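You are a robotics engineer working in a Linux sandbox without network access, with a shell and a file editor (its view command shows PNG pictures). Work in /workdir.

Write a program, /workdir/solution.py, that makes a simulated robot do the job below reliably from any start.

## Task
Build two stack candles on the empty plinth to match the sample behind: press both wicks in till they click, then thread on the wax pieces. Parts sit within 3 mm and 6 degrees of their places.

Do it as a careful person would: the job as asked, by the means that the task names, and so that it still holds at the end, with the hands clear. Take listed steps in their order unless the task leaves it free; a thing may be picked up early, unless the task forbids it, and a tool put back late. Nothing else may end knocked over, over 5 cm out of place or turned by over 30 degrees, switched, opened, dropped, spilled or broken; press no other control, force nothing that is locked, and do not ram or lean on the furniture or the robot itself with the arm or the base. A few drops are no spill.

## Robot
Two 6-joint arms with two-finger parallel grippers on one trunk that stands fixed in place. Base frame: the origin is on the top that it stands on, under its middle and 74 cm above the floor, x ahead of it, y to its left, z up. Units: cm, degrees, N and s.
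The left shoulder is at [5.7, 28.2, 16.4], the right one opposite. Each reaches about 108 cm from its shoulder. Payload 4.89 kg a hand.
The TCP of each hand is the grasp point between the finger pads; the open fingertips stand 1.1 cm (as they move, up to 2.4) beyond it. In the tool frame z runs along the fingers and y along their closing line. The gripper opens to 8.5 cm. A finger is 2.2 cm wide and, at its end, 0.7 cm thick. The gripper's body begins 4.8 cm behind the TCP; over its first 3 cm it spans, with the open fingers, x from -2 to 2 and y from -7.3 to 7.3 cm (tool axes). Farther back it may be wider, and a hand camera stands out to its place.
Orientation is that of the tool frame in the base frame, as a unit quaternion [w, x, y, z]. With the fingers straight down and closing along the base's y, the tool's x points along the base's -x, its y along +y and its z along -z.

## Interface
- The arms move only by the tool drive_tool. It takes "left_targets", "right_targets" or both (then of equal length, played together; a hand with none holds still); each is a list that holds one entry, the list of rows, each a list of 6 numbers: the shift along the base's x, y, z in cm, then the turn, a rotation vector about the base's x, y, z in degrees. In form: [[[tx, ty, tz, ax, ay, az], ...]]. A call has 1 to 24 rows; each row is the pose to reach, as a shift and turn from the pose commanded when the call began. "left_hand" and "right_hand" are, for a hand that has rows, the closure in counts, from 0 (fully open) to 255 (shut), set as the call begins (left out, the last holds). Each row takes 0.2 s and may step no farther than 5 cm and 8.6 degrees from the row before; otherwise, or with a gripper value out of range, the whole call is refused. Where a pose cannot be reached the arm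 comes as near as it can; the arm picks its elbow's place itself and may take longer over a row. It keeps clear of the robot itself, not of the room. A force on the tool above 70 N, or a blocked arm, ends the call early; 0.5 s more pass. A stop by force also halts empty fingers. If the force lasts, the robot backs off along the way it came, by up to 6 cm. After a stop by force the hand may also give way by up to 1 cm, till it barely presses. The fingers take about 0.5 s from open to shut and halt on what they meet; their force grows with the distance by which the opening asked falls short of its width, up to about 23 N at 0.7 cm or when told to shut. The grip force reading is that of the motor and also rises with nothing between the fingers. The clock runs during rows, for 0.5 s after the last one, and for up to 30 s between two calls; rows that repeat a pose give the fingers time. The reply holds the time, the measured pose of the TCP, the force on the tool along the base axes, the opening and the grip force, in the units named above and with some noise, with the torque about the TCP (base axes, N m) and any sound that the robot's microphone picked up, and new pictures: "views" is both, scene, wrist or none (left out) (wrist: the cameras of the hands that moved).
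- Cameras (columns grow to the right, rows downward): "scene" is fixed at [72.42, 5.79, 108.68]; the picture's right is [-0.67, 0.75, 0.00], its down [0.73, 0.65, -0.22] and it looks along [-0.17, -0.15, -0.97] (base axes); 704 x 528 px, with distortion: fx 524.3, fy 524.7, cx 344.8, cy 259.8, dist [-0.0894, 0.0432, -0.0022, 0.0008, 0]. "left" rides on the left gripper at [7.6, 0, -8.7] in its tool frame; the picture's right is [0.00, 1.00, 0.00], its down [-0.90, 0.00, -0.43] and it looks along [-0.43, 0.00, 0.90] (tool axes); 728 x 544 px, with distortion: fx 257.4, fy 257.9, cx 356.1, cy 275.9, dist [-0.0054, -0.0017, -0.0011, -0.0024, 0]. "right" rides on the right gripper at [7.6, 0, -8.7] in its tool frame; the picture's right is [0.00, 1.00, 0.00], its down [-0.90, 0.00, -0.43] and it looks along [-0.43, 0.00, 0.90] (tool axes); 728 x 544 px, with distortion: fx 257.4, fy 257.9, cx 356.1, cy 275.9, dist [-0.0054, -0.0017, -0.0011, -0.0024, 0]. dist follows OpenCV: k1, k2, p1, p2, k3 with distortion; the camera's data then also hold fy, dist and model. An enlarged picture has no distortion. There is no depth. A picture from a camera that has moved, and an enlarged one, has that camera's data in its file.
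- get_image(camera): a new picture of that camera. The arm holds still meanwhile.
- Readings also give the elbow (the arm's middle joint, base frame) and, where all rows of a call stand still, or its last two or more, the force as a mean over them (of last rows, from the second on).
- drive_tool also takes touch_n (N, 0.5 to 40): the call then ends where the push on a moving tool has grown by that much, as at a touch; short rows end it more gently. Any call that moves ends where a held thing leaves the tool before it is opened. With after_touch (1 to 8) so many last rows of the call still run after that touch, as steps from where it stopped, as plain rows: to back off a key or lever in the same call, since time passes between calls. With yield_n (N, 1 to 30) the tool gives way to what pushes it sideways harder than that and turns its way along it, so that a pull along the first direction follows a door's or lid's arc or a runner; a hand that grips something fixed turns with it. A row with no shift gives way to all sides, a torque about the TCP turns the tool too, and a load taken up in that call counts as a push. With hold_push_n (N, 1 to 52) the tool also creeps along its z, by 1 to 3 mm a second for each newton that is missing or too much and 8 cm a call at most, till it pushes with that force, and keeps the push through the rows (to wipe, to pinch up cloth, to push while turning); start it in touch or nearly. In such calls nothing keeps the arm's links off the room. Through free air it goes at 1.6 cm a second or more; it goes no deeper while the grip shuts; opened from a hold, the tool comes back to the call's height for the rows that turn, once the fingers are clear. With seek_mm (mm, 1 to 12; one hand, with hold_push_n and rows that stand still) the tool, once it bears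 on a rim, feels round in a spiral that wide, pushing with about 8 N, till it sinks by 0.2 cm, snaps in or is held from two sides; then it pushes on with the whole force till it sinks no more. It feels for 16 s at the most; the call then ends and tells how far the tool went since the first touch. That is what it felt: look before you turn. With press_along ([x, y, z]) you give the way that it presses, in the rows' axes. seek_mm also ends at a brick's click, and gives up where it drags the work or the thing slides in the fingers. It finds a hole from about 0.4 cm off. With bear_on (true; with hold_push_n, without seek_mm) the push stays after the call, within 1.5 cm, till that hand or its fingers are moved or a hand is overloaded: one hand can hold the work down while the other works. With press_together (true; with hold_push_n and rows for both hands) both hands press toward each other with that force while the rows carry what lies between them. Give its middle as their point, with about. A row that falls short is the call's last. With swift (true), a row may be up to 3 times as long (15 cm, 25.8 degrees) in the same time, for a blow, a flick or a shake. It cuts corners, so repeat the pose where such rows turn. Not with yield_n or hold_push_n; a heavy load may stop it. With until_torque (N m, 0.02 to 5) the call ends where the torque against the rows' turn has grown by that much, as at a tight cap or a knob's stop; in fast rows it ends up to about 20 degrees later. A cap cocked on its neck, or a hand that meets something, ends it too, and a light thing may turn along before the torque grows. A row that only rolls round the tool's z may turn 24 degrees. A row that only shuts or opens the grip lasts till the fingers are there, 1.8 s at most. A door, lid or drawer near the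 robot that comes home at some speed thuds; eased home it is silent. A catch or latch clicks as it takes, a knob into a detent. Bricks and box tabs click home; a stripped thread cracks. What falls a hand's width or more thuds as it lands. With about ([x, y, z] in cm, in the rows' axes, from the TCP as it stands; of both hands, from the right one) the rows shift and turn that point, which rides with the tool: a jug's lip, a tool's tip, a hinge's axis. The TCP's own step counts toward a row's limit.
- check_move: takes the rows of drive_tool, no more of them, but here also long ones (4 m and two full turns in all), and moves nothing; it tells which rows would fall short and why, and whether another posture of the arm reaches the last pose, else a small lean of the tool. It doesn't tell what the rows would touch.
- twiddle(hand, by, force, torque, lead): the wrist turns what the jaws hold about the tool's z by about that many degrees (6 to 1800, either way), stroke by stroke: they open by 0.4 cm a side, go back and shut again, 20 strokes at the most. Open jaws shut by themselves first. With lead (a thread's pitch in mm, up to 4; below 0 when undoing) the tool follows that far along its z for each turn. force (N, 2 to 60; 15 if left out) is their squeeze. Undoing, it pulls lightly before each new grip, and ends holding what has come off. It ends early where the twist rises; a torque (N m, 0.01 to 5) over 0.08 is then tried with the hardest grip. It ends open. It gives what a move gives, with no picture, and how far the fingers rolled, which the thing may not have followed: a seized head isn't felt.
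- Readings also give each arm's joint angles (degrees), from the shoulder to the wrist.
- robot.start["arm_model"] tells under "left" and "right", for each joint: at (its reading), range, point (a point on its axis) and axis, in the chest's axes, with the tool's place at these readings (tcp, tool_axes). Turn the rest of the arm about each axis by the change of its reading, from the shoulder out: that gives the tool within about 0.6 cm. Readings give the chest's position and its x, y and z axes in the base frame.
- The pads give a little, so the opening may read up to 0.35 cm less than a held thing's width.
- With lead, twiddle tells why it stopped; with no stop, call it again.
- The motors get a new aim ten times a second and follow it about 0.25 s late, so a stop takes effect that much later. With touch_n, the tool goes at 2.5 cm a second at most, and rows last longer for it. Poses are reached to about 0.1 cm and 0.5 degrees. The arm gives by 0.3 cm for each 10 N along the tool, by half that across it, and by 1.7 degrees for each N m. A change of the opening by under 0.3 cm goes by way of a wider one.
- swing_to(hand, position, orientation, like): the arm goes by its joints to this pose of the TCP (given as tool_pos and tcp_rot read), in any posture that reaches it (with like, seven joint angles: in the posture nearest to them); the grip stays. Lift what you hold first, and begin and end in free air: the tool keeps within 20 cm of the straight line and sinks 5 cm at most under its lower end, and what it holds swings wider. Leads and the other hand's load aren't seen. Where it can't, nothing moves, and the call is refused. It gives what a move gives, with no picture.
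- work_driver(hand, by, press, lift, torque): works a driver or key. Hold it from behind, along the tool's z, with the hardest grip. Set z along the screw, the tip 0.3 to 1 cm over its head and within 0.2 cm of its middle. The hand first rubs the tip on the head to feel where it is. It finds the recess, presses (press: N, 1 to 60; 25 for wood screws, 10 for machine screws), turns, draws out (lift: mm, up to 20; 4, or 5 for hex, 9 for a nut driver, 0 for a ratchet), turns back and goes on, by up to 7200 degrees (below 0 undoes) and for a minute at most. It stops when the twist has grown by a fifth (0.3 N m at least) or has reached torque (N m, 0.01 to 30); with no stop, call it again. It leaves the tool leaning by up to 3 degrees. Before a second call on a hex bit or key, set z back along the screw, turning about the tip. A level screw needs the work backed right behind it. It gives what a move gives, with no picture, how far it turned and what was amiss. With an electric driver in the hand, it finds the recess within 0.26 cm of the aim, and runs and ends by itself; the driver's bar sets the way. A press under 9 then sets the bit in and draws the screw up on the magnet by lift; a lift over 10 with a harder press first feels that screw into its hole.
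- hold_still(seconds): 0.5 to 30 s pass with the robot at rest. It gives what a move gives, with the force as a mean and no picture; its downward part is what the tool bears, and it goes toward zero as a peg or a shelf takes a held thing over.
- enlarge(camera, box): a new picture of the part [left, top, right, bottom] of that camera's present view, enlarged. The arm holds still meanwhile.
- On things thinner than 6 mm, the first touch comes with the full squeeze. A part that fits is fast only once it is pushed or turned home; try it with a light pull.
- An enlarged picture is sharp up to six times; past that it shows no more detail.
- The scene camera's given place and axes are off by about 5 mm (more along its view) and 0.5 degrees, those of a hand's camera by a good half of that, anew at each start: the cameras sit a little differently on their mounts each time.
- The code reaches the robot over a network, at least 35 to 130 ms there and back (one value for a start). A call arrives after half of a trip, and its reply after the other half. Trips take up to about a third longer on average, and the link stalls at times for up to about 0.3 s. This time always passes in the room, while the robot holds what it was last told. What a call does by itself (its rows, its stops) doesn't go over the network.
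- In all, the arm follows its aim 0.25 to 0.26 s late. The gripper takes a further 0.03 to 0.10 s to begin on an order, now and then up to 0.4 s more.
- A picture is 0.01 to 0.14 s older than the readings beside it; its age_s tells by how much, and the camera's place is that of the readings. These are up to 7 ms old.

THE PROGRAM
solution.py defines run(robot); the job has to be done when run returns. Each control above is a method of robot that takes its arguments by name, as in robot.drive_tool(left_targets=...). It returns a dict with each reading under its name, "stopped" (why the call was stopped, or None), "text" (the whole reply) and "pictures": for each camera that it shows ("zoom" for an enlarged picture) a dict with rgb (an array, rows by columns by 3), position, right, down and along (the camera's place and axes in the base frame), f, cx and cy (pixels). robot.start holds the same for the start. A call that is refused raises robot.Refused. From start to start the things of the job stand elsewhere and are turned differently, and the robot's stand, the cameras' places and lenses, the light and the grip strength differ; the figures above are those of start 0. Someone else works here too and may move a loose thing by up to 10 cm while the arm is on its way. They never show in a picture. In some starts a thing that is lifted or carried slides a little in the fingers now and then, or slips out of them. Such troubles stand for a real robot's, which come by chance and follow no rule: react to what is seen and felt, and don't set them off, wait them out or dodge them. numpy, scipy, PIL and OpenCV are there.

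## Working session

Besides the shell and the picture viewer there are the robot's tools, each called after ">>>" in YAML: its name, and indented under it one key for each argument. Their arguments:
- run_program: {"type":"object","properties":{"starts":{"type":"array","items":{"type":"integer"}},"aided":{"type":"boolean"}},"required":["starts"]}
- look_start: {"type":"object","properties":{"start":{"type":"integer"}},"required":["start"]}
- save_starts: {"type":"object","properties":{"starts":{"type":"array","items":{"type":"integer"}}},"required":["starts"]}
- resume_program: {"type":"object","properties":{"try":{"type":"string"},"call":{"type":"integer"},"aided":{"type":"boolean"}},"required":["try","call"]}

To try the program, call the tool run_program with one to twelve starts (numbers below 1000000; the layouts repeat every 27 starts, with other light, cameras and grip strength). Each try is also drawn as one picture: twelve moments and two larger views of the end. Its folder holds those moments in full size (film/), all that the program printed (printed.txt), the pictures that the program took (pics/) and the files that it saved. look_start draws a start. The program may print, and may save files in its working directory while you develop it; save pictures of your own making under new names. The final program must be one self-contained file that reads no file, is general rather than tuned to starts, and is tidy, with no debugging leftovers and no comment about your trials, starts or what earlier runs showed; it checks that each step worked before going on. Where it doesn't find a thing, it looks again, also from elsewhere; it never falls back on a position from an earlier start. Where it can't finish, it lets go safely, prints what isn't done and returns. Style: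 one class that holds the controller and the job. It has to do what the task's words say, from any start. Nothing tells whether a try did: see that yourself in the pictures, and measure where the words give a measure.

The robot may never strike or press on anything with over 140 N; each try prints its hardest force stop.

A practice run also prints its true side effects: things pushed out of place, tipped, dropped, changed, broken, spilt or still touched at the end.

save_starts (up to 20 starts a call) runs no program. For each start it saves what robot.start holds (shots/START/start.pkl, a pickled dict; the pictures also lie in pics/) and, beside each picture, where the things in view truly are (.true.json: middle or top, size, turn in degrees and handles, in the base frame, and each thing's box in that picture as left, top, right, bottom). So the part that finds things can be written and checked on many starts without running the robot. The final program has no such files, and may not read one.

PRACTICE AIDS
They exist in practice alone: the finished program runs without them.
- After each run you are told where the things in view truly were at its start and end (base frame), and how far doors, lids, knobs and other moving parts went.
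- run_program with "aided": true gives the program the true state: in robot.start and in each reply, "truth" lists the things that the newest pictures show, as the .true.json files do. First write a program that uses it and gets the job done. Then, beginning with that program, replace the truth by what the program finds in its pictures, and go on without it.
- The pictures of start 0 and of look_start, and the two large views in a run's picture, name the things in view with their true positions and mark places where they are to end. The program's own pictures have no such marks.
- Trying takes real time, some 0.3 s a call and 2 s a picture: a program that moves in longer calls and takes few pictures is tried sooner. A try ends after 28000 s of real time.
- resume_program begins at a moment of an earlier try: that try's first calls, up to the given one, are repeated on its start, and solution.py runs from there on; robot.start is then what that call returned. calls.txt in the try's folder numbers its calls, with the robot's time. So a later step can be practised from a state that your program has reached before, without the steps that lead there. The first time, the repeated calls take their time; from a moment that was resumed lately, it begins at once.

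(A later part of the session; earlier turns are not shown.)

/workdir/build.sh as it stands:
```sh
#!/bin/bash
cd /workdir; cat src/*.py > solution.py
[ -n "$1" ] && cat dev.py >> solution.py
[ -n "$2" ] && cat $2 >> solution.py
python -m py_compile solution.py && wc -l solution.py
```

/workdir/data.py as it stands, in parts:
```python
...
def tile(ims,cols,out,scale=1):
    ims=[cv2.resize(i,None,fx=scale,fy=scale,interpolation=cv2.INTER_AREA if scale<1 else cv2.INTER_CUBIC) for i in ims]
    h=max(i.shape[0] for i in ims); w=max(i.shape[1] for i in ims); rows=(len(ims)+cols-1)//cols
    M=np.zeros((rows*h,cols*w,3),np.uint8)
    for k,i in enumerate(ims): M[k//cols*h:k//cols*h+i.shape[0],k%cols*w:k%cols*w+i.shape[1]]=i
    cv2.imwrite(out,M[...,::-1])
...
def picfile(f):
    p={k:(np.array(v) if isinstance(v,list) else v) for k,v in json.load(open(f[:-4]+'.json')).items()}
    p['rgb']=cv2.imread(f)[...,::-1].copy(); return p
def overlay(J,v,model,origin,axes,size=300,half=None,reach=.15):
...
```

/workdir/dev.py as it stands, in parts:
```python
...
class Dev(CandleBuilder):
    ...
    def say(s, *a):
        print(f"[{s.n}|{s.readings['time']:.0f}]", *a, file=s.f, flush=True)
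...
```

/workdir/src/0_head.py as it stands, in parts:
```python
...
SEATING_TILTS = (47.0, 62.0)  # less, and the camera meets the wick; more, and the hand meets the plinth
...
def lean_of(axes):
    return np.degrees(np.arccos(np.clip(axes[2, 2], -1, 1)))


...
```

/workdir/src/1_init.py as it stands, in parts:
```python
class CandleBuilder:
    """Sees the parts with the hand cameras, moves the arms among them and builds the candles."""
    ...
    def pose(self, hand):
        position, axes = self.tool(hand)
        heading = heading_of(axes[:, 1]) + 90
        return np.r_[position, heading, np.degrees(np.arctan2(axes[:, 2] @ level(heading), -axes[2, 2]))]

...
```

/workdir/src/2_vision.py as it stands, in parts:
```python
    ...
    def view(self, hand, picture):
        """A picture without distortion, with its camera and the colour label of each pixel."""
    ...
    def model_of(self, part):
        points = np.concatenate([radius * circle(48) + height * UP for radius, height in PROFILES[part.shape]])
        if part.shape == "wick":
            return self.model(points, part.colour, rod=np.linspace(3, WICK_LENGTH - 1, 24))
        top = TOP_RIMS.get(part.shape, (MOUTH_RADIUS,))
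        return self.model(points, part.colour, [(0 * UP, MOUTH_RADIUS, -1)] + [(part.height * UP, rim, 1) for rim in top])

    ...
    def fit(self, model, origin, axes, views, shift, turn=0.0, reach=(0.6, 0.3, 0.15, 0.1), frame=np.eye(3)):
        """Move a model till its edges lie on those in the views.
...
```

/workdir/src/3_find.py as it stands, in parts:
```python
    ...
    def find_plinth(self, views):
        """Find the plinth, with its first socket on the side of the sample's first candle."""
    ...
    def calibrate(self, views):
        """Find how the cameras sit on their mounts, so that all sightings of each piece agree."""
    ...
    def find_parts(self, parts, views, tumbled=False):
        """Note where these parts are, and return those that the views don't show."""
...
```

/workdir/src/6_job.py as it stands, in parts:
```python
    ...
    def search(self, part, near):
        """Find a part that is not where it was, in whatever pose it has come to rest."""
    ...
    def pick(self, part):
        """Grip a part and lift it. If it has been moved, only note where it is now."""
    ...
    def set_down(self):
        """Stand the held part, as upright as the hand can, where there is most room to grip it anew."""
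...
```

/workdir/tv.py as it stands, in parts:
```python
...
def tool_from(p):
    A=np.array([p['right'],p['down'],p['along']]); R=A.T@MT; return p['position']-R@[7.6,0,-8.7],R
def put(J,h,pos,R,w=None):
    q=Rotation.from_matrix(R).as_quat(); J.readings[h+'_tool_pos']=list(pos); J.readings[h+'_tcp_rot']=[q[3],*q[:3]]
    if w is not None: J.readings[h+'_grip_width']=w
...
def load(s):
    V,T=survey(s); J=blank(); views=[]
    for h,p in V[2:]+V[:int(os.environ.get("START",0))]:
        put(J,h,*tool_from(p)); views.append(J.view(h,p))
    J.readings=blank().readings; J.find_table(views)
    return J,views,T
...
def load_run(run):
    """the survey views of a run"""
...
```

```bash
cd /workdir && grep -n "dome" runs/028_start16/log.txt | head; awk -F'[][|]' '$2>=300 && $2<=470' runs/028_start16/log.txt | cut -c1-170 | head -60; cat td.py; cat t_pics.py; cat exp.py | head -40
```

```text
112:[286|416] == purple dome 1
120:[305|442] == cream dome 0
[301|438]  align 2 [ 0.01 -0.01] [12.53  3.43 23.43] lean 0.2
[302|440]  let go at [-0.12  0.17  2.16]
[305|442]  seated True 0 err [ 0.2  -0.02 -0.  ] tilt 0.0/0
[305|442] == cream dome 0
[305|442]  grasp [ 19.5 -26.9   0. ] right True [180.  50.] room 3.3
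[308|447]  look True moved [-0.1   0.11 -0.  ] err [ 0.22  0.16 -0.  ] tilt 0.0/0 score 0.90
[311|455]    STOPPED stopped in row 4 (right hand): the held thing left the tool; the commanded pose is now the measured one
[312|456]  search [ 20.5 -26.8   8.7]
[324|470]  found [ 17.2 -22.2   2. ] err [0.21 0.12 0.  ] tilt 168.2/180 score 0.58
[324|470]  grasp [ 17.2 -22.2   2. ] right False [164.  62.] room 1.6
[328|475]  look True moved [ 0.19 -0.05  0.01] err [0.36 0.08 0.  ] tilt 170.3/180 score 0.58
[331|481]  set down
[335|494]    touch 2 True [37.99, -1.53, 2.99] [0.5, 0.4, 1.1] 3.1
[335|494]  let go at [ 26.91   4.41 -14.25]
[337|496]  search [38.5 -2.1  1.6]
[355|520]  found [40.2 -4.9  0.8] err [0.1  0.19 0.78] tilt 21.4/180 score 0.58
[355|520]  grasp [40.2 -4.9  0.8] left True [30. 29.] room 6.5
[363|537]  look True moved [ 0.17 -0.09 -0.01] err [0.27 0.1  0.77] tilt 21.4/180 score 0.58
[372|553]  hold True d [-0.25 -0.06  0.05] lean [0.1 0.7] o 0.78 h 0.43 r 0.00 w 3.04 err [ 0.3  -0.07  0.85] tilt 0.8/159
[372|553]  target [11.41 -6.51 19.3 ] off [-0.18  0.01] lean 0.0 h 0.00 r 0.63 heading 165 [([11.3, -6.5, 10.3], 0)]
[374|556]  align 1 [ 0.01 -0.02] [12.28 -6.79 23.16] lean 0.1
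[375|557]    touch 4 True [12.29, -6.83, 22.92] [0.9, 0.5, 1.2] 3.04
[381|562]  hold True d [-0.28  0.02  0.05] lean [0.1 0.6] o 0.78 h 0.39 r 0.00 w 3.04 err [0.34 0.09 0.79] tilt 0.7/159
[381|562]  target [11.44 -6.52 19.3 ] off [-0.15 -0.  ] lean 0.0 h 0.00 r 0.65 heading 195 [([11.3, -6.5, 10.3], 0)]
[383|565]  align 1 [ 0.01 -0.01] [12.27 -6.27 23.41] lean 0.1
[384|566]    touch 4 True [12.24, -6.24, 22.91] [-0.4, 0.4, 1.7] 3.04
[390|571]  hold True d [-0.24 -0.05  0.06] lean [0.1 0.5] o 0.78 h 0.40 r 0.00 w 3.04 err [ 0.36 -0.03  0.86] tilt 0.3/159
[390|571]  target [11.42 -6.51 19.3 ] off [-0.18  0.01] lean 0.0 h 0.00 r 0.67 heading 165 [([11.3, -6.5, 10.3], 0)]
[397|581]  align 6 [0.01 0.  ] [12.29 -6.77 23.33] lean 0.3
[398|582]    touch 4 True [12.35, -6.79, 22.9] [0.5, 0.0, 0.7] 3.04
[399|583]  set down
[403|594]    touch 2 True [39.71, 4.02, 3.6] [-0.2, -0.3, 0.6] 3.04
[403|594]  let go at [ 28.61  11.3  -14.91]
[405|596]  search [40.2  4.8  1. ]
[422|619]  found [40.6  5.4  2. ] err [0.16 0.   0.04] tilt 178.3/180 score 0.72
[422|619]  grasp [40.6  5.4  2. ] left False [ 75. -40.] room 3.8
[426|628]  look True moved [-0.02 -0.04 -0.  ] err [ 0.13 -0.02  0.03] tilt 179.2/180 score 0.72
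[429|635]  set down
[433|647]    touch 2 True [40.13, -0.64, 2.38] [0.1, -0.9, -0.1] 3.16
[433|647]  let go at [ 28.89   6.66 -14.37]
[435|649]  search [40.5  0.1  1.5]
[450|667]  found [42.5  2.9  2. ] err [0.14 0.02 0.05] tilt 177.7/180 score 0.73
[450|667]  grasp [42.5  2.9  2. ] left False [ 90. -40.] room 3.6
[454|676]  look True moved [-0.   -0.03  0.  ] err [0.12 0.   0.05] tilt 178.7/180 score 0.73
[457|683]  set down
[461|695]    touch 2 True [41.94, 2.22, 2.4] [0.6, 0.2, 0.4] 3.2
[461|695]  let go at [ 30.91   9.42 -14.41]
[462|696]    heard thud
[463|698]  search [42.5  2.9  1.5]
from tv import *
import os
def views_from(run):
    """yield dump entries with rebuilt views"""
    D=pickle.load(open(f'{run}/dump.pkl','rb')); J=blank()
    for h in SIDES:
        p=picfile(f'{run}/pics/000_{h}.png'); put(J,h,*tool_from(p)); J.view(h,p)
    Z=dict(zip([int(l.split()[0]) for l in open(f'{run}/calls.txt') if 'enlarge' in l],sorted(glob.glob(f'{run}/pics/*_zoom.png'),key=lambda f:int(f.split('/')[-1].split('_')[0]))))
    def mk(n,h,tool,w):
        put(J,h,*tool,w); return J.view(h,picfile(Z[n]))
    for kind,n,h,name,tool,w,before,f,mounts in D:
        J.mounts=mounts
        yield J,kind,n,h,name,(mk(n,h,tool,w) if kind=='hold' else [mk(a,h,b,w) for a,b in zip(n,tool)]),before,f
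if __name__=='__main__':
    ims=[]; want=eval(sys.argv[2])
    for J,kind,n,h,name,v,before,f in views_from(sys.argv[1]):
        if kind=='hold' and n in want:
            m=J.model_of(J.part(name)); ims.append(overlay(J,v,m,f.origin,f.axes,400,reach=.1))
        if kind=='target' and n[-1] in want and len(sys.argv)>3:
            m=J.model(holes=[(0*UP,SOCKET_RADIUS,1)]) if name=='wick' else J.model(rod=np.linspace(-5,-.4,24))
            ims+=[overlay(J,a,m,f.origin,f.axes,400,reach=.1) for a in v]
    tile(ims,4,'pics/a.png')
# t_pics.py run first_call last_call : montage of the pictures taken between two calls
from tv import *
run=sys.argv[1]; a,b=map(int,sys.argv[2:4])
calls=[int(l.split()[0]) for l in open(f'{run}/calls.txt') if 'get_image' in l or 'enlarge' in l]
fs=sorted((f for f in glob.glob(f'{run}/pics/*.png') if not f.split('/')[-1].startswith('000')),key=lambda f:int(f.split('/')[-1].split('_')[0]))
def between_calls(a,b): return [(c,f) for c,f in zip(calls,fs) if a<=c<=b]
if __name__=='__main__':
    sel=between_calls(a,b); print(len(calls),len(fs),sel)
    tile([cv2.imread(f)[...,::-1] for c,f in sel],int(sys.argv[4]) if len(sys.argv)>4 else 3,'pics/a.png',.6)

def run(robot):
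    s=CandleBuilder(robot); print(s.pose("right").round(1), s.readings["left_joint angles"], s.readings["right_joint angles"])
    t0=time.time(); r=robot.check_move(right_targets=[[[0,0,3*k,0,0,0] for k in range(1,7)]+[[-3,-23,15,0,0,30]]]); print(time.time()-t0, {k:v for k,v in r.items() if k not in s.readings or k=="text"})
    r=robot.check_move(right_targets=[[[10,0,5,0,0,0],[10,-20,15,0,0,30]]]); print({k:v for k,v in r.items() if k not in s.readings or k=="text"})
    r=robot.drive_tool(right_targets=[[[0,0,3*k,0,0,0] for k in range(1,6)]],views="scene"); print(r["text"][:900])
```

```bash
cd /workdir && cat data.py | head -60; cat > t_tumble.py <<'E'
# t_tumble.py run "part name" x y a:b a:b ... : tumbled finder on the last pictures before each call
from tv import *
run=sys.argv[1]; name=sys.argv[2]
calls=[int(l.split()[0]) for l in open(f'{run}/calls.txt') if 'get_image' in l or 'enlarge' in l]
fs=sorted((f for f in glob.glob(f'{run}/pics/*.png') if not f.split('/')[-1].startswith('000')),key=lambda f:int(f.split('/')[-1].split('_')[0]))
J,views=load_run(run); J.calibrate(views); J.find_plinth(views); ims=[]
for span in sys.argv[3:]:
    a,b=map(int,span.split(':')); V=[]
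    for c,f in zip(calls,fs):
        if a<=c<=b and 'zoom' not in f:
            h=f[:-4].split('_')[-1]; p=picfile(f); put(J,h,*tool_from(p),5); V.append(J.view(h,p))
    for vs in (V[:2],V[2:]):
        if not vs: continue
        part=[p for p in J.parts if p.name==name][0]; part.origin=None if vs is not V[2:] else part.origin
        m=J.find_parts([part],vs,True)
        print(span,len(vs),'missing' if m else f'{part.origin.round(2)} lean {lean_of(part.axes):.0f} o {part.fit.outline:.2f} h {part.fit.hole:.2f}')
    if not m: ims+=[overlay(J,v,J.model_of(part),part.origin,part.axes,300,reach=.1) for v in V[2:]]
tile(ims,6,'pics/a.png')
E
python t_tumble.py runs/028_start16 "cream dome" 313:324 338:355 406:422 436:450
```

```text
import glob,pickle,numpy as np,cv2
def survey(s):
    f=glob.glob(f'/workdir/runs/01[234]_start{s}/survey.pkl')[0]
    return pickle.load(open(f,'rb'))
def tile(ims,cols,out,scale=1):
    ims=[cv2.resize(i,None,fx=scale,fy=scale,interpolation=cv2.INTER_AREA if scale<1 else cv2.INTER_CUBIC) for i in ims]
    h=max(i.shape[0] for i in ims); w=max(i.shape[1] for i in ims); rows=(len(ims)+cols-1)//cols
    M=np.zeros((rows*h,cols*w,3),np.uint8)
    for k,i in enumerate(ims): M[k//cols*h:k//cols*h+i.shape[0],k%cols*w:k%cols*w+i.shape[1]]=i
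    cv2.imwrite(out,M[...,::-1])
import json
def picfile(f):
    p={k:(np.array(v) if isinstance(v,list) else v) for k,v in json.load(open(f[:-4]+'.json')).items()}
    p['rgb']=cv2.imread(f)[...,::-1].copy(); return p
def overlay(J,v,model,origin,axes,size=300,half=None,reach=.15):
    P=origin+(model.points if len(model.points) else np.array([h[0] for h in model.holes]) if len(model.holes) else model.rod[:,None]*[0,0,1])@axes.T
    uv,sc=J.project(v,P); c=(uv.max(0)+uv.min(0))/2; half=half or max((uv.max(0)-uv.min(0)).max()*.62,np.median(sc)*1.6)
    k=size/2/half; M=np.array([[k,0,size/2-k*c[0]],[0,k,size/2-k*c[1]]])
    im=cv2.warpAffine(v.rgb,M,(size,size),flags=cv2.INTER_CUBIC).clip(0,255).astype(np.uint8).copy()
    for kind,pts,n in J.features(v,model,origin,axes):
        g,ok=J.edges(v,kind,model.colour,pts,n,reach); u=J.project(v,pts)[0]
        for a,b,o in zip(u,u+n*g[:,None],ok):
            cv2.circle(im,tuple(np.round((M@[*a,1])*16).astype(int)),20,(255,255,255),-1,cv2.LINE_AA,4)
            if o: cv2.circle(im,tuple(np.round((M@[*b,1])*16).astype(int)),20,(255,0,0),-1,cv2.LINE_AA,4)
    return im
313:324 2 [ 17.29 -22.27   2.  ] lean 180 o 0.66 h 0.52
313:324 2 [ 17.23 -22.24   2.  ] lean 180 o 0.54 h 0.54
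338:355 2 [40.58 -4.8   2.  ] lean 180 o 0.69 h 0.39
338:355 3 [40.38 -4.77  2.  ] lean 180 o 0.54 h 0.42
406:422 2 [40.08  5.23  1.73] lean 101 o 0.74 h 0.19
406:422 3 [40.65  5.42  2.  ] lean 180 o 0.69 h 0.75
436:450 2 [42.49  2.97  2.  ] lean 180 o 0.72 h 0.46
436:450 3 [42.52  2.94  2.  ] lean 180 o 0.68 h 0.76
```

View /workdir/pics/a.png

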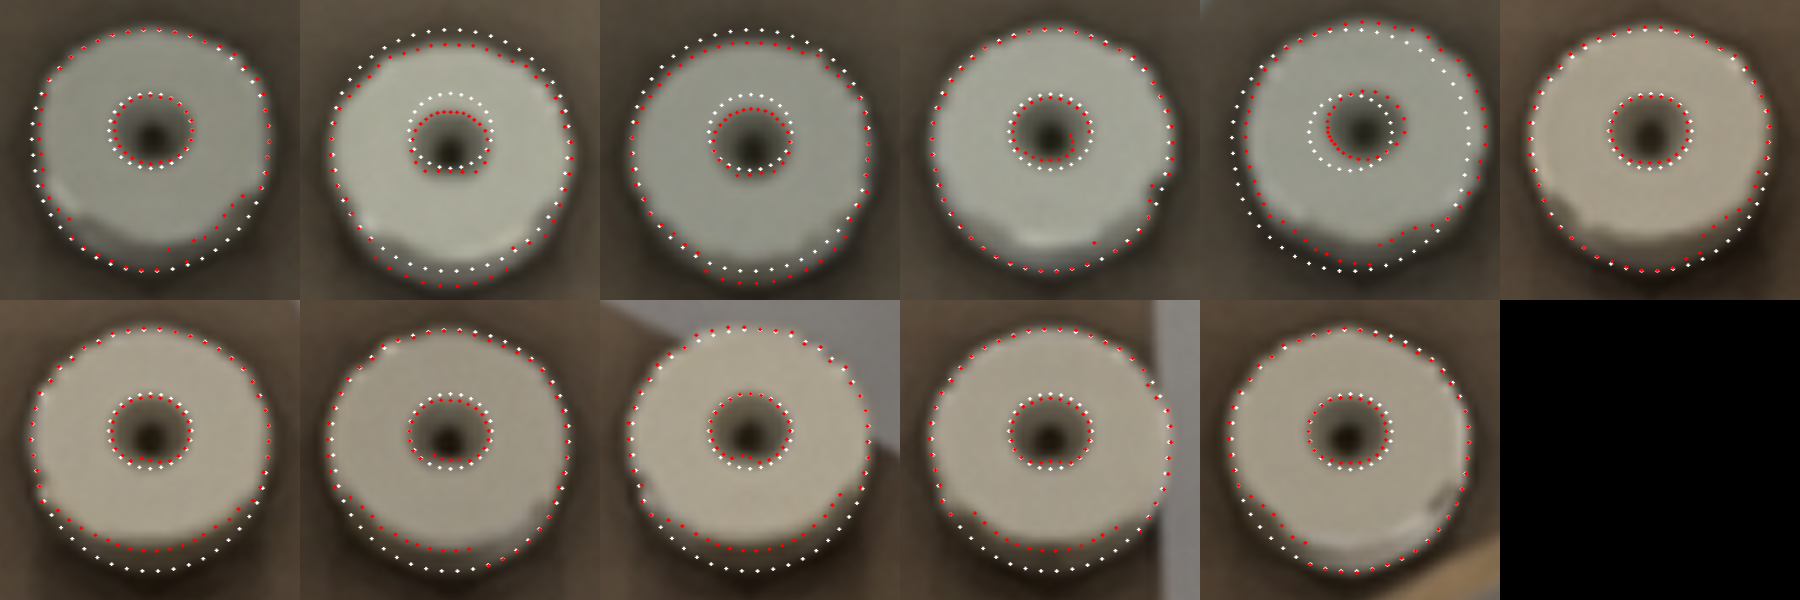

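```bash
cd /workdir && cat > exp.py <<'E'


class Exp(Dev):
    force = None; steep = False
    def carrying(s, load, point, heading, tilts=SEATING_TILTS):
        if s.force is not None and tilts is not SEATING_TILTS: tilts = (s.force, s.force)
        return CandleBuilder.carrying(load, point, heading, tilts)
    def grasps(s, part, hand):
        for c, g in super().grasps(part, hand):
            if not s.steep or g.pose[4] == 70: yield c, g
    def install(s, part):
        s.tries = []; s.say("== lay down", part.name)
        try:
            s.steep = part.shape in ("cone", "dome") and s.number == 0
            for _ in range(3):
                if not s.load and lean_of(part.axes) < 5: s.pick(part)
            s.steep = False
            if s.load:
                s.force = -62 if not s.load.usual else -45
                s.set_down(); s.force = None; s.sounds += "~"
                s.search(part, part.origin)
        except RuntimeError as e: s.say("exp", e)
        s.force = None; s.steep = False
        super().install(part)


def run(robot):
    Exp(robot).run()
E
./build.sh dev exp.py
```

```text
1355 solution.py
```

>>> run_program:
  starts: [17,12]
  aided: true

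```text
start 17: the program ran to its end; ended at 1784 s after 1364 calls; force stops 0; side effects: none; picture: runs/029_start17/film.png
truly, at the start (base frame, cm): candle plinth middle [30.6, -4.5, 1.0], turned 97.0 degrees; green wax disc middle [55.6, -21.3, 0.8], turned -131.0 degrees; pink wax ball middle [45.8, 23.1, 1.7], turned 127.0 degrees; yellow wax spindle middle [53.9, 14.6, 1.2], turned 150.0 degrees; purple wax drum middle [42.5, -13.5, 1.4], turned 112.0 degrees; orange wax cone middle [42.9, -5.2, 1.4], turned -154.0 degrees; cream wax dome middle [31.4, -40.5, 1.0], turned 58.0 degrees; orange wax drum middle [51.1, -8.3, 1.4], turned -5.0 degrees; pink wax spindle middle [55.2, -35.0, 1.2], turned 150.0 degrees; blue wax disc middle [43.6, 37.2, 0.8], turned -59.0 degrees; green wax cone middle [46.2, 3.1, 1.4], turned -88.0 degrees; yellow wax ball middle [30.9, -32.4, 1.7], turned 163.0 degrees; purple wax dome middle [37.8, 11.0, 1.0], turned -27.0 degrees; brass footed wick middle [23.7, -20.7, 9.1], turned 98.0 degrees; brass footed wick middle [27.1, 15.2, 9.1], turned 59.0 degrees
truly, at the end (base frame, cm): candle plinth middle [30.6, -4.5, 1.0], turned 97.0 degrees; green wax disc middle [31.2, -9.4, 3.7], turned -118.0 degrees; pink wax ball middle [31.2, -9.5, 6.2], turned -45.0 degrees; yellow wax spindle middle [31.2, -9.4, 9.1], turned -162.0 degrees; purple wax drum middle [31.2, -9.6, 11.7], turned 159.0 degrees; orange wax cone middle [31.3, -9.5, 14.5], turned -151.0 degrees; cream wax dome middle [31.2, -9.4, 16.9], turned 54.0 degrees; orange wax drum middle [30.0, 0.5, 4.3], turned 18.0 degrees; pink wax spindle middle [30.0, 0.5, 6.9], turned 135.0 degrees; blue wax disc middle [30.1, 0.4, 8.9], turned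 63.0 degrees; green wax cone middle [30.1, 0.4, 11.1], turned -55.0 degrees; yellow wax ball middle [30.1, 0.5, 14.2], turned -61.0 degrees; purple wax dome middle [30.1, 0.4, 16.9], turned -34.0 degrees; brass footed wick middle [30.0, 0.4, 10.3], turned 148.0 degrees; brass footed wick middle [31.2, -9.5, 10.3], turned -39.0 degrees
pink ball: the pink ball met something above its seat
pink ball: the pink ball met something above its seat
pink ball: the pink ball met something above its seat
pink ball: the pink ball met something above its seat
pink ball: the pink ball met something above its seat
pink ball: the pink ball met something above its seat
yellow ball: the yellow ball met something above its seat
Candle 1: done
Candle 2: done
D.~S|ccccccccccccccccccccccccs.D.~S|s.D.~S|D.S.D.~Scccccccccccccccccccccccccccccccccccccccccccccccccccccccccccccc|cccccccccccccccccccccccccccccccccccccccccccccccccccccccccccccccccccccccccccccccccccccccccccccccccccc.D.~S|psD.SD.S.tDcccccccccccccccccccccc.~S|SccccccccccccccccccccccccM.D.~S|.D.~S|.tD.~S|D.S.D.~S|.D.~S|pD.Ss.Scccccccccccccccccccccc|.D.~S|D.SSS.S|. 1364 calls 1784 s 2384 real

start 12: the program ran to its end; ended at 1569 s after 1353 calls; force stops 0; side effects: none; picture: runs/029_start12/film.png
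truly, at the start (base frame, cm): candle plinth middle [30.6, 10.8, 1.0], turned 92.0 degrees; green wax disc middle [39.2, -8.3, 0.8], turned -50.0 degrees; pink wax ball middle [51.1, 4.3, 1.7], turned -98.0 degrees; yellow wax spindle middle [54.0, 47.5, 1.2], turned -159.0 degrees; purple wax drum middle [53.9, -15.8, 1.4], turned 124.0 degrees; orange wax cone middle [44.2, 4.2, 1.4], turned 46.0 degrees; cream wax dome middle [61.0, -28.5, 1.0], turned -10.0 degrees; orange wax drum middle [42.5, 19.5, 1.4], turned 155.0 degrees; pink wax spindle middle [44.9, -18.6, 1.2], turned -118.0 degrees; blue wax disc middle [36.6, 37.5, 0.8], turned 122.0 degrees; green wax cone middle [49.6, 24.4, 1.4], turned 105.0 degrees; yellow wax ball middle [33.9, -21.6, 1.7], turned 156.0 degrees; purple wax dome middle [50.7, -7.5, 1.0], turned -127.0 degrees; brass footed wick middle [29.3, -7.2, 9.1], turned 90.0 degrees; brass footed wick middle [42.7, 26.2, 9.1], turned -149.0 degrees
truly, at the end (base frame, cm): candle plinth middle [30.6, 10.9, 1.0], turned 92.0 degrees; green wax disc middle [30.9, 5.9, 3.7], turned 60.0 degrees; pink wax ball middle [30.9, 5.9, 6.2], turned 81.0 degrees; yellow wax spindle middle [30.9, 5.9, 9.1], turned -170.0 degrees; purple wax drum middle [30.9, 5.8, 11.7], turned 168.0 degrees; orange wax cone middle [30.8, 5.9, 14.5], turned 71.0 degrees; cream wax dome middle [30.8, 5.9, 16.9], turned -5.0 degrees; orange wax drum middle [30.4, 15.8, 4.3], turned -164.0 degrees; pink wax spindle middle [30.5, 15.9, 6.9], turned 60.0 degrees; blue wax disc middle [30.4, 15.9, 8.9], turned 132.0 degrees; green wax cone middle [30.5, 15.9, 11.1], turned 32.0 degrees; yellow wax ball middle [30.4, 15.9, 14.2], turned -73.0 degrees; purple wax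 dome middle [30.5, 15.9, 16.9], turned 140.0 degrees; brass footed wick middle [30.8, 5.9, 10.3], turned 49.0 degrees; brass footed wick middle [30.4, 15.9, 10.3], turned -168.0 degrees
Candle 1: done
Candle 2: done
Dccccccccccccccccccccccccccccccccccccccccccccccccccccccccccccccccccccccccccc.~S|.PsD.~S|s.D.~S|.D.~S|D.S.tD.~S|D.S.tDcccccccccccccccccccccccc.~S|.tD.~Scccccccccccccccccccccccc|D.S.tDcccccccccccccccccccccccc.~Sccccccccccccccccccccccccccccccccccccccccccccccccccccccccccccccccccc|.Dcccccccccccccccccccccccc.~Scccccccccccccccccccccccccccccccccccccccccccccccccccccccccccccccccccc|D.S.D.~S|ccccccccccccccccccccccccD.S.D.~S|.S|.D.~Scccccccccccccccccccccccccccccccccccccccccccccccc|D.S.Scccccccccccccccccccccccc|. 1353 calls 1568 s 2215 real
```

```bash
cd /workdir; grep -h "check" runs/029_start1[27]/log.txt | sed 's/^\[[^]]*\]//; s/row [0-9]*/row N/g; s/[0-9.]\+/#/g' | sort | uniq -c | sort -rn | head; grep -v "check" runs/029_start17/log.txt | sed -n '1,110p' | cut -c1-175
```

```text
     78     check left hand would fall short: row N, #, # (row N: joint # at its end (# is at the shoulder); short by # cm and # degrees; another posture of the a
     69     check right hand would fall short: row N, # (row N: joint # at its end (# is at the shoulder); short by # cm and # degrees; another posture of the arm
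     52     check left hand would fall short: row N, # (row N: joint # at its end (# is at the shoulder); short by # cm and # degrees; another posture of the arm r
     50     check left hand would fall short: row N, #, #, #, # (row N: joint # at its end (# is at the shoulder); short by # cm and # degrees; another posture o
     48     check left hand would fall short: row N, #, #, # (row N: joint # at its end (# is at the shoulder); short by # cm and # degrees; another posture of th
     45     check right hand would fall short: row N, #, # (row N: joint # at its end (# is at the shoulder); short by # cm and # degrees; another posture of the 
     39     check right hand would fall short: row N, #, #, # (row N: joint # at its end (# is at the shoulder); short by # cm and # degrees; another posture of 
     37     check left hand would fall short: row N, # (row N: joint # at its end (# is at the shoulder); short by # cm and # degrees; another posture of the arm 
     27     check left hand would fall short: row N, #, #, # (row N: joint # at its end (# is at the shoulder); short by # cm and # degrees; another posture of t
     25     check right hand would fall short: row N, #, #, # (row N: joint # at its end (# is at the shoulder); short by # cm and # degrees; another posture of t
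[14|16] == lay down wick
[14|16]  grasp [ 23.6 -20.6  -0. ] right True [150.  50.] room 2.7
[18|25]  look True moved [0.03 0.01 0.  ] err [-0.12  0.07 -0.05] tilt 0.0/0 score 0.86
[20|27]  look True moved [-0.09  0.11 -0.  ] err [-0.22  0.18 -0.05] tilt 0.0/0 score 0.72
[23|34]  set down
[28|48]    touch 2 True [31.8, 27.08, 2.61] [0.2, -0.2, 0.3] 3.79
[28|48]  let go at [-0.05 29.58  0.58]
[30|51]  search [30.  30.1  1.8]
[59|90]  found [30.3 30.   2. ] err [-0.07 -0.18  0.2 ] tilt 94.5/96 score 0.60
[59|90] == wick 1
[59|90]  grasp [30.3 30.   2. ] right True [-61. -45.] room 1.4
[91|108]  look True moved [-0.22  0.24  0.01] err [-0.24  0.09  0.2 ] tilt 94.6/96 score 0.60
[100|126]  hold True d [-0.08 -0.13  0.01] lean [0.  0.8] o 0.69 h 0.00 r 0.76 w 3.7 err [ 0.23  0.21 -0.22] tilt 0.9/2
[100|126]  target [30.07  0.57 -0.24] off [0.02 0.05] lean 0.0 h 0.78 r 0.00 heading 210 []
[102|129]  align 1 [-0.01 -0.02] [30.98  0.98  6.19] lean 0.3
[104|134]    touch 2.5 True [31.01, 1.0, 4.42] [-0.5, 0.6, 1.4] 3.7
[107|136]    heard snap
[107|136]  pressed 3 4.31 [-1.9, 0.2, 3.8] [-0.01, 0.06, -0.04]
[107|136]  let go at [ 0.04  0.08 -0.22]
[110|138]  seated True 0 err [-0.06  0.12 -0.05] tilt 0.0/0
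[110|138] == lay down wick
[110|138]  grasp [27.2 15.3 -0. ] left True [195.  50.] room 3.8
[113|142]  look True moved [-0.03  0.01  0.  ] err [ 0.06  0.08 -0.05] tilt 0.0/0 score 0.88
[115|144]  look True moved [-0.12  0.07  0.  ] err [-0.06  0.15 -0.05] tilt 0.0/0 score 0.63
[118|150]  set down
[123|170]    touch 2 True [26.56, 22.94, 2.95] [0.3, -0.7, 0.4] 3.79
[123|170]  let go at [-6.13 29.45  0.78]
[125|172]  search [25. 20.  2.]
[143|199]  found [25.  20.4  2. ] err [0.39 0.06 0.17] tilt 94.8/96 score 0.49
[143|199] == wick 0
[143|199]  grasp [25.  20.4  2. ] left True [ 59. -45.] room 0.9
[147|207]  look True moved [-0.28 -0.49  0.02] err [ 0.07 -0.4   0.24] tilt 94.4/96 score 0.49
[156|225]  hold True d [-0.02 -0.34 -0.19] lean [-0.3  1.1] o 0.71 h 0.00 r 0.75 w 3.75 err [ 0.44 -0.24 -0.37] tilt 1.2/2
[156|225]  target [31.52 -9.52 -0.27] off [ 0.37 -0.09] lean 0.0 h 0.75 r 0.00 heading 105 []
[162|233]  align 5 [-0.02 -0.01] [ 31.52 -10.6    6.3 ] lean 0.2
[164|237]    touch 2.5 True [31.53, -10.57, 4.92] [0.0, 0.2, -1.1] 3.75
[172|243]    heard snap
[172|243]  pressed 8 4.43 [-0.3, -0.9, -0.4] [0.04, 0.06, 0.07]
[172|243]  let go at [ 0.34 -0.07 -0.32]
[175|246]  seated True 0 err [-0.05  0.08 -0.05] tilt 0.0/0
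[175|246] == lay down orange drum
[175|246]  grasp [51.1 -8.4  0. ] left True [195.  50.] room 4.1
[178|250]  look True moved [ 0.21  0.21 -0.  ] err [ 0.17  0.13 -0.  ] tilt 0.0/0 score 0.76
[181|257]  set down
[185|269]    touch 2 True [26.39, 22.19, 3.19] [-0.7, 0.0, -0.5] 3.8
[185|269]  let go at [-5.1  19.42 -0.63]
[187|271]  search [24.9 19.9  2.3]
[205|297]  found [26.6 22.2  1.8] err [0.22 0.03 0.01] tilt 89.6/90 score 0.54
[205|297] == orange drum 1
[205|297]  grasp [26.6 22.2  1.8] right False [-120.    1.] room 3.5
[212|310]  look True moved [-0.29 -0.19  0.01] err [-0.06 -0.16  0.02] tilt 89.5/90 score 0.54
[215|317]  set down
[219|328]    touch 2 True [26.14, 19.93, 3.09] [0.2, -0.3, 1.3] 3.8
[219|328]  let go at [-4.98 19.33 -1.99]
[221|331]  search [25.1 19.8  0.9]
[238|353]  found [25.  19.9  0. ] err [0.01 0.05 0.  ] tilt 0.0/180 score 0.58
[238|353]  grasp [25.  19.9  0. ] right True [195.  50.] room 4.0
[241|356]  look True moved [-0.13 -0.02 -0.  ] err [-0.12  0.02  0.  ] tilt 0.0/180 score 0.75
[249|368]  hold True d [ 0.07 -0.01  0.16] lean [0.1 0.4] o 0.42 h 0.81 r 0.00 w 3.66 err [-0.06 -0.   -0.03] tilt 0.6/179
[249|368]  target [29.99  0.5  19.3 ] off [-0.06 -0.02] lean 0.0 h 0.00 r 0.92 heading 195 [([30.0, 0.4, 10.3], 0)]
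[253|373]  align 3 [-0.01 -0.02] [31.11  0.79 23.23] lean 0.1
[254|378]  let go at [-0.09 -0.05  8.56]
[257|380]  seated True 0 err [-0.06  0.02 -0.  ] tilt 0.0/180
[257|380] == lay down green disc
[257|380]  grasp [ 55.5 -21.4   0. ] right True [180.  50.] room 4.0
[261|386]  look True moved [-0.03  0.11 -0.  ] err [-0.16  0.02  0.  ] tilt 0.0/0 score 0.73
[264|393]  set down
[269|409]    touch 2 True [27.68, 19.94, 3.41] [-0.1, 0.7, 1.6] 5.48
[269|409]  let go at [-6.1  29.43 -0.21]
[271|411]  search [25.  20.   2.7]
[351|451]  found [24.8 19.7  2.7] err [-0.04 -0.02  0.13] tilt 89.7/90 score 0.68
[351|451] == green disc 0
[351|451]  grasp [24.8 19.7  2.7] right True [  1. -40.] room 3.0
[355|460]  look True moved [ 0.33 -0.1  -0.02] err [ 0.29 -0.12  0.12] tilt 89.3/90 score 0.68
[464|503]  hold True d [ 0.32  0.01 -0.36] lean [-0.4  2.1] o 0.80 h 0.77 r 0.00 w 5.34 err [0.   0.03 0.18] tilt 2.2/3
[464|503]  target [31.12 -9.45 19.3 ] off [-0.03 -0.03] lean 0.0 h 0.00 r 0.91 heading 195 [([31.2, -9.5, 10.3], 0)]
[473|515]  align 8 [0.01 0.02] [32.23 -9.02 23.36] lean 0.2
[474|519]  let go at [-0.06 -0.07  8.49]
[477|521]  seated True 0 err [-0.05 -0.02  0.  ] tilt 0.0/0
[477|521] == lay down pink ball
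[477|521]  grasp [45.9 23.1  0. ] left True [180.  50.] room 2.4
[483|531]  look True moved [ 0.12  0.15 -0.  ] err [ 0.18  0.17 -0.  ] tilt 0.0/0 score 0.90
[486|538]  set down
[490|552]    touch 2 True [36.29, 27.28, 3.26] [0.1, 0.1, -0.5] 4.13
[490|552]  let go at [ 3.88 34.41 -2.12]
[492|554]  search [35.  25.   2.4]
[509|576]  found [35.9 26.7 -0. ] err [ 0.05  0.15 -0.3 ] tilt 0.0/95 score 0.49
[509|576] == pink ball 0
[509|576]  grasp [35.9 26.7 -0. ] left True [180.  50.] room 3.6
[513|582]  look True moved [ 0.02 -0.01  0.  ] err [ 0.07  0.14 -0.3 ] tilt 0.0/95 score 0.64
[521|595]  hold True d [ 0.07 -0.16  0.04] lean [-0.1  0.6] o 0.61 h 0.14 r 0.00 w 4.19 err [ 0.11  0.16 -0.34] tilt 0.6/92
[521|595]  target [31.34 -9.33 19.3 ] off [0.2  0.09] lean 0.1 h 0.00 r 0.92 heading 180 [([31.2, -9.5, 10.3], 0)]
[523|598]  align 1 [0. 0.] [32.45 -9.47 23.19] lean 0.1
[524|599]    touch 4 True [32.42, -9.48, 21.86] [0.4, 0.6, 1.1] 4.19
[530|604]  hold True d [ 0.09 -0.14  0.06] lean [-0.1  0.3] o 0.65 h 0.16 r 0.00 w 4.19 err [ 0.04  0.15 -0.32] tilt 0.2/93
[530|604]  target [31.22 -9.33 19.3 ] off [0.08 0.09] lean 0.1 h 0.00 r 0.92 heading 210 [([31.2, -9.5, 10.3], 0)]
[532|607]  align 1 [-0.    0.02] [32.26 -8.86 23.19] lean 0.3
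[533|608]    heard pop
[533|608]    touch 4 True [32.28, -8.87, 21.85] [-0.1, -0.1, 1.3] 4.19
[539|614]  hold True d [ 0.06 -0.16  0.07] lean [-0.1  0.6] o 0.64 h 0.10 r 0.00 w 4.19 err [ 0.12  0.16 -0.23] tilt 0.5/93
[539|614]  target [31.33 -9.33 19.3 ] off [0.18 0.09] lean 0.1 h 0.00 r 0.88 heading 180 [([31.2, -9.5, 10.3], 0)]
[544|620]  align 4 [0.01 0.01] [32.42 -9.46 23.04] lean 0.1
[545|622]    heard snap
[545|622]    touch 4 True [32.37, -9.49, 21.8] [0.3, 0.4, -0.7] 4.09
[546|623]  set down
[549|632]    touch 2 True [36.04, 24.85, 2.4] [0.0, -0.3, 0.1] 4.09
[549|632]  let go at [ 3.8  34.44 -4.62]
[551|634]  search [34.9 25.  -0.1]
[567|655]  found [34.8 26.1  1.3] err [ 0.35 -0.12  0.09] tilt 62.2/95 score 0.42
[567|655]  grasp [34.8 26.1  1.3] right True [-76. -12.] room 5.2
```

```bash
cd /workdir && grep -v "check" runs/029_start17/log.txt | sed -n '111,400p' | grep -E "==|found|grasp|hold|heard|STOP|touch 4|look False" | cut -c1-150 | sed 's/  */ /g' | head -120; echo; grep -h "check" runs/029_start1[27]/log.txt | grep -o "joint [0-9] at its end\|(row [0-9]*: [a-z ]*" | sed 's/row [0-9]*//' | sort | uniq -c
```

```text
[583|683] hold True d [-0.09 -0.06 -0.08] lean [-0.1 0.9] o 0.81 h 0.26 r 0.00 w 4.16 err [ 0.02 -0. 0.26] tilt 0.8/135
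[586|687] touch 4 True [32.09, -9.47, 22.53] [-0.1, -0.1, -0.7] 4.16
[592|692] hold True d [-0.09 -0.1 -0.05] lean [-0.1 1.4] o 0.82 h 0.26 r 0.00 w 4.16 err [0.01 0.02 0.09] tilt 1.2/136
[597|699] touch 4 True [32.05, -9.92, 22.37] [0.1, 0.4, -0.7] 4.14
[603|704] hold True d [-0.14 -0.13 -0.04] lean [-0.1 1.4] o 0.80 h 0.14 r 0.00 w 4.14 err [0.13 0.05 0.08] tilt 1.3/137
[613|718] touch 4 True [31.66, -10.26, 22.28] [0.6, -0.4, -0.7] 4.14
[638|754] found [35.2 24.2 1.3] err [0.24 0.11 0.09] tilt 62.8/116 score 0.55
[638|754] grasp [35.2 24.2 1.3] left True [ 68. -13.] room 1.8
[652|782] hold True d [ 0.02 -0.08 0.06] lean [ 0.7 -1.8] o 0.85 h 0.79 r 0.00 w 4.09 err [ 0.01 0.11 -0.14] tilt 1.6/178
[660|794] heard thud
[662|796] == lay down pink spindle
[662|796] grasp [ 55. -35.1 -0. ] left True [240. 50.] room 4.0
[715|853] found [ 28.8 -16.2 2.5] err [ -7.01 -41.49 0.12] tilt 89.7/90 score 0.66
[715|853] == pink spindle 1
[715|853] grasp [ 28.8 -16.2 2.5] left False [-104. -20.] room 0.4
[760|892] found [35.1 25. 2.5] err [ 0.34 -0.12 0.12] tilt 89.3/90 score 0.54
[760|892] look False moved [ 6.360e+00 4.118e+01 -1.000e-02] err [ 0.34 -0.12 0.12] tilt 89.3/90 score 0.54
[760|892] grasp [35.1 25. 2.5] left True [-55. -39.] room 1.8
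[773|917] hold True d [ 0.05 -0.07 -0.23] lean [ 0.5 -1.5] o 0.87 h 0.77 r 0.00 w 4.97 err [-0.05 0.1 -0.32] tilt 1.6/2
[784|932] == lay down yellow spindle
[784|932] grasp [54. 14.5 -0. ] left True [180. 50.] room 4.0
[830|1006] found [36.9 26.7 2.5] err [0.19 0.15 0.12] tilt 89.8/90 score 0.59
[830|1006] == yellow spindle 0
[830|1006] grasp [36.9 26.7 2.5] left True [-119. -40.] room 2.6
[843|1030] hold True d [ 0.03 -0.15 -0.34] lean [ 0.9 -0.6] o 0.89 h 0.78 r 0.00 w 4.97 err [ 0.13 0.13 -0.37] tilt 0.7/179
[851|1041] == lay down blue disc
[851|1041] grasp [43.7 37.2 0. ] left True [180. 50.] room 4.0
[884|1100] found [45.5 23.7 2.7] err [0.26 0.16 0.13] tilt 85.5/90 score 0.45
[884|1100] == blue disc 1
[884|1100] grasp [45.5 23.7 2.7] left True [119. -35.] room 0.5
[896|1121] hold True d [-0.12 -0.13 -0.08] lean [0.9 0.8] o 0.80 h 0.65 r 0.00 w 5.53 err [ 0.09 0.18 -0.16] tilt 1.0/176
[902|1130] heard thud
[904|1131] == lay down green cone
[904|1131] grasp [46.2 3. -0. ] left True [210. 50.] room 4.0
[936|1184] found [45.5 24.3 2.3] err [0.27 0.05 0.08] tilt 116.8/119 score 0.49
[936|1184] == green cone 1
[936|1184] grasp [45.5 24.3 2.3] left False [91. 62.] room 2.8
[965|1229] found [45. 25.3 -0. ] err [ 0.18 0.06 -0. ] tilt 0.0/0 score 0.55
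[965|1229] grasp [45. 25.3 -0. ] left True [210. 50.] room 4.1
[976|1245] hold True d [ 0.13 -0.15 -0. ] lean [ 0.2 -0.7] o 0.38 h 0.75 r 0.00 w 4.33 err [ 0.01 0.19 -0.05] tilt 0.8/1
[983|1253] == lay down purple drum
[983|1253] grasp [ 42.4 -13.5 -0. ] right True [135. 50.] room 3.1
[1018|1312] found [ 44.8 -25. 1.8] err [-0.05 0.05 0.01] tilt 88.8/90 score 0.59
[1018|1312] == purple drum 0
[1018|1312] grasp [ 44.8 -25. 1.8] right True [-62. -39.] room 4.2
[1032|1339] hold True d [-0.02 -0.06 0.04] lean [1.9 0.5] o 0.57 h 0.78 r 0.00 w 3.78 err [0.04 0.03 0.26] tilt 0.6/1
[1039|1347] == lay down yellow ball
[1039|1347] grasp [ 30.7 -32.4 0. ] right True [240. 50.] room 3.7
[1068|1394] found [ 46.8 -27.8 2.1] err [-0.05 0.03 0.1 ] tilt 89.7/95 score 0.68
[1068|1394] == yellow ball 1
[1068|1394] grasp [ 46.8 -27.8 2.1] right True [111. -40.] room 0.6
[1081|1416] hold True d [ 0.06 -0.11 -0. ] lean [-1.5 4.1] o 0.52 h 0.41 r 0.00 w 4.1 err [-0.07 -0.02 0.15] tilt 4.3/170
[1085|1422] heard pop
[1086|1423] touch 4 True [31.01, 0.78, 19.42] [-0.4, -0.2, 0.6] 4.1
[1092|1428] hold False d [ 0.21 -0.32 -0.11] lean [-4.4 9.2] o 0.67 h 0.81 r 0.00 w 4.1 err [-0.14 -0.12 0.09] tilt 9.6/171
[1113|1458] found [ 44.9 -25.1 0. ] err [-0.16 -0.06 0. ] tilt 0.0/180 score 0.61
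[1113|1458] grasp [ 44.9 -25.1 0. ] right True [255. 50.] room 4.1
[1126|1480] hold True d [ 0.08 -0.1 -0.1 ] lean [0.1 0.1] o 0.74 h 0.73 r 0.00 w 4.04 err [-0.09 -0.13 0.02] tilt 0.1/180
[1131|1491] heard snap
[1134|1493] == lay down orange cone
[1134|1493] grasp [42.8 -5.2 -0. ] NONE
[1172|1518] found [42.7 -5.3 0. ] err [-0.16 -0.09 0. ] tilt 0.0/0 score 0.56
[1172|1518] == orange cone 0
[1172|1518] grasp [42.7 -5.3 0. ] right True [150. 50.] room 4.1
[1183|1532] hold True d [ 0.02 -0.07 -0.09] lean [0.1 0.1] o 0.37 h 0.82 r 0.00 w 4.39 err [-0.04 0.1 0.01] tilt 0.0/0
[1189|1538] == lay down purple dome
[1189|1538] grasp [37.8 11. 0. ] right True [195. 50.] room 3.9
[1219|1588] found [43. 12.4 2. ] err [-0.02 0.01 0. ] tilt 180.0/180 score 0.57
[1219|1588] == purple dome 1
[1219|1588] grasp [43. 12.4 2. ] right False [165. 70.] room 0.5
[1248|1635] found [44.7 11. 0. ] err [ 0.02 -0.01 0. ] tilt 0.0/0 score 0.54
[1248|1635] grasp [44.7 11. 0. ] left True [180. 50.] room 4.2
[1275|1674] found [44.1 11.2 -0. ] err [ 0.19 0.14 -0. ] tilt 0.0/0 score 0.53
[1275|1674] grasp [44.1 11.2 -0. ] left True [210. 50.] room 4.2
[1298|1706] found [43.6 11.1 -0. ] err [ 0.09 0.09 -0. ] tilt 0.0/0 score 0.56
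[1298|1706] grasp [43.6 11.1 -0. ] left True [150. 50.] room 4.2
[1309|1719] hold True d [ 0.05 -0.1 -0.09] lean [-0.1 -1. ] o 0.83 h 0.75 r 0.00 w 3.1 err [ 0.27 0.12 -0.01] tilt 1.0/1
[1316|1728] == lay down cream dome
[1316|1728] grasp [ 31.2 -40.5 0. ] NONE
[1333|1748] found [ 31.3 -40.5 0. ] err [-0.09 0.01 0. ] tilt 0.0/0 score 0.61
[1333|1748] == cream dome 0
[1333|1748] grasp [ 31.3 -40.5 0. ] right True [120. 50.] room 3.8
[1344|1763] hold True d [ 0.01 -0.07 0.14] lean [0.2 0.2] o 0.83 h 0.80 r 0.00 w 3.12 err [ 0.09 -0.06 0.25] tilt 0.4/0

    654 (: joint 
      2 (: the arm would meet the other arm
```

```bash
cd /workdir && grep -E "==|found|hold|heard|STOP|touch 4|look False|press" runs/029_start12/log.txt | grep -v "lay down" | cut -c1-150 | sed 's/  */ /g' | head -90; python - <<'E'
import pickle
s=pickle.load(open('shots/0/start.pkl','rb'))
for h in ('left','right'):
    m=s['arm_model'][h]
    print(h, m if isinstance(m,str) else [(j['at'],j['range']) for j in (m['joints'] if 'joints' in m else m)])
E
```

```text
[124|102] found [ 50. -29.8 2. ] err [ 0.1 0.06 -0.01] tilt 96.0/96 score 0.75
[124|102] == wick 1
[139|129] hold True d [-0.06 -0.1 -0.05] lean [0.1 0.5] o 0.66 h 0.00 r 0.75 w 3.73 err [-0.03 0.21 -0.32] tilt 0.4/1
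[157|147] pressed 13 4.29 [-1.4, -1.1, 12.5] [0.03, 0.31, -0.02]
[160|149] press again
[164|158] heard snap
[200|218] found [ 40.4 -35. 2. ] err [ 0.19 0.02 -0.08] tilt 96.5/96 score 0.56
[200|218] == wick 0
[215|246] hold True d [ 0.1 -0.23 0.05] lean [ 0.3 -0.2] o 0.59 h 0.00 r 0.70 w 3.72 err [0.18 0.32 0.12] tilt 0.1/1
[224|258] heard snap
[224|258] pressed 2 4.63 [-0.6, -1.2, 1.3] [0.03, -0.05, 0.01]
[259|312] found [ 44.6 -34.9 1.8] err [ 0.11 -0.01 0.01] tilt 89.8/90 score 0.76
[259|312] == orange drum 1
[273|337] hold True d [-0.11 -0.11 -0. ] lean [0.7 0.5] o 0.44 h 0.79 r 0.00 w 3.79 err [ 0.2 0.09 -0.05] tilt 0.6/1
[312|399] found [ 36.4 -10.8 2.7] err [ 0.16 -0.01 0.13] tilt 88.5/90 score 0.67
[312|399] == green disc 0
[340|443] found [ 35.1 -10.1 -0. ] err [ 0.21 0.12 -0.7 ] tilt 0.0/171 score 0.82
[352|462] hold True d [-0.04 -0.15 0.1 ] lean [-0.1 0.1] o 0.79 h 0.83 r 0.00 w 5.51 err [ 0.21 0.03 -0.06] tilt 0.3/180
[362|478] heard thud
[395|532] found [ 37.3 -12.7 2.1] err [ 0.22 -0. 0.1 ] tilt 89.6/95 score 0.79
[395|532] == pink ball 0
[424|577] found [ 35.2 -10.2 -0. ] err [ 0.1 0.09 -0. ] tilt 0.0/180 score 0.79
[436|596] hold True d [-0.05 -0.12 -0.07] lean [0.1 0.2] o 0.82 h 0.78 r 0.00 w 4.07 err [0.18 0.1 0.02] tilt 0.3/180
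[446|611] heard thud
[504|669] found [39.7 -7.6 2.5] err [0.19 0.05 0.12] tilt 89.3/90 score 0.68
[504|669] == pink spindle 1
[517|692] hold True d [-0.04 -0.07 -0.08] lean [ 1.2 -0.2] o 0.72 h 0.66 r 0.00 w 5.01 err [ 0.21 0.12 -0.05] tilt 0.3/179
[522|700] heard thud
[581|761] found [ 40. -10. 2.5] err [0.09 0.16 0.12] tilt 89.8/90 score 0.84
[581|761] == yellow spindle 0
[593|782] hold False d [ 0.24 -0.2 -0.61] lean [-0.3 0. ] o 0.88 h 0.85 r 0.00 w 5.0 err [ 0.18 0.23 -0.27] tilt 0.2/0
[616|815] found [ 40.3 -10. -0. ] err [ 0.09 0.15 -0. ] tilt 0.0/0 score 0.72
[630|838] hold True d [ 0.11 -0.19 0.04] lean [ 0. -0.7] o 0.76 h 0.82 r 0.00 w 4.88 err [ 0.2 0.04 -0.07] tilt 1.0/2
[637|848] heard thud
[762|923] found [39.6 -9.6 2.7] err [0.16 0.2 0.13] tilt 89.3/90 score 0.83
[762|923] == blue disc 1
[775|944] hold True d [-0.19 -0.11 0.19] lean [0.6 0.2] o 0.78 h 0.77 r 0.00 w 5.48 err [-0.01 0.15 -0.13] tilt 0.2/1
[905|1024] found [ 40.3 -10.7 2.3] err [0.15 0.19 0.07] tilt 118.2/119 score 0.86
[905|1024] == green cone 1
[934|1072] found [50.3 15. 0. ] err [0.13 0.14 0. ] tilt 0.0/0 score 0.83
[945|1086] hold True d [-0. -0.14 0.12] lean [-0.2 -0.4] o 0.48 h 0.84 r 0.00 w 4.21 err [ 0.02 0.21 -0.02] tilt 0.4/0
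[991|1158] found [40.4 -9.4 1.8] err [0.14 0.04 0.01] tilt 88.5/90 score 0.66
[991|1158] == purple drum 0
[1047|1216] found [40. -9.8 0. ] err [0.09 0.15 0. ] tilt 0.0/0 score 0.76
[1058|1232] hold True d [-0.05 -0.25 0.05] lean [-0.1 0.6] o 0.60 h 0.74 r 0.00 w 3.7 err [ 0.15 0.24 -0.05] tilt 0.4/0
[1094|1288] found [ 41.4 -11.6 2. ] err [0.15 0.09 0.1 ] tilt 85.3/95 score 0.84
[1094|1288] == yellow ball 1
[1107|1309] hold True d [ 0.05 -0.07 0.04] lean [-0.1 1.5] o 0.58 h 0.77 r 0.00 w 4.12 err [ 0.04 0.15 -0.16] tilt 1.6/178
[1129|1334] found [44.4 4.3 -0. ] err [ 0.19 0.15 -0. ] tilt 0.0/0 score 0.84
[1129|1334] == orange cone 0
[1141|1348] hold True d [-0.02 -0.21 -0.06] lean [0.2 0.2] o 0.33 h 0.85 r 0.00 w 4.29 err [ 0.12 0.16 -0.07] tilt 0.2/0
[1228|1424] found [47.8 -3.6 2. ] err [ 0.18 0.14 -0. ] tilt 180.0/180 score 0.80
[1228|1424] == purple dome 1
[1258|1473] found [45.9 -4. 0. ] err [0.16 0.13 0. ] tilt 0.0/0 score 0.86
[1270|1491] hold True d [ 0.14 -0.24 -0.01] lean [-0.2 -0.9] o 0.85 h 0.77 r 0.00 w 3.07 err [ 0.15 0.26 -0.05] tilt 0.9/0
[1318|1526] found [ 61.1 -28.4 -0. ] err [ 0.13 0.05 -0. ] tilt 0.0/0 score 0.87
[1318|1526] == cream dome 0
[1331|1544] hold True d [-0.09 -0.1 -0.12] lean [-0.1 -0.5] o 0.76 h 0.74 r 0.00 w 3.1 err [0.19 0.12 0.02] tilt 0.5/0Traceback (most recent call last):
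  File "<stdin>", line 5, in <module>
TypeError: string indices must be integers, not 'str'
```

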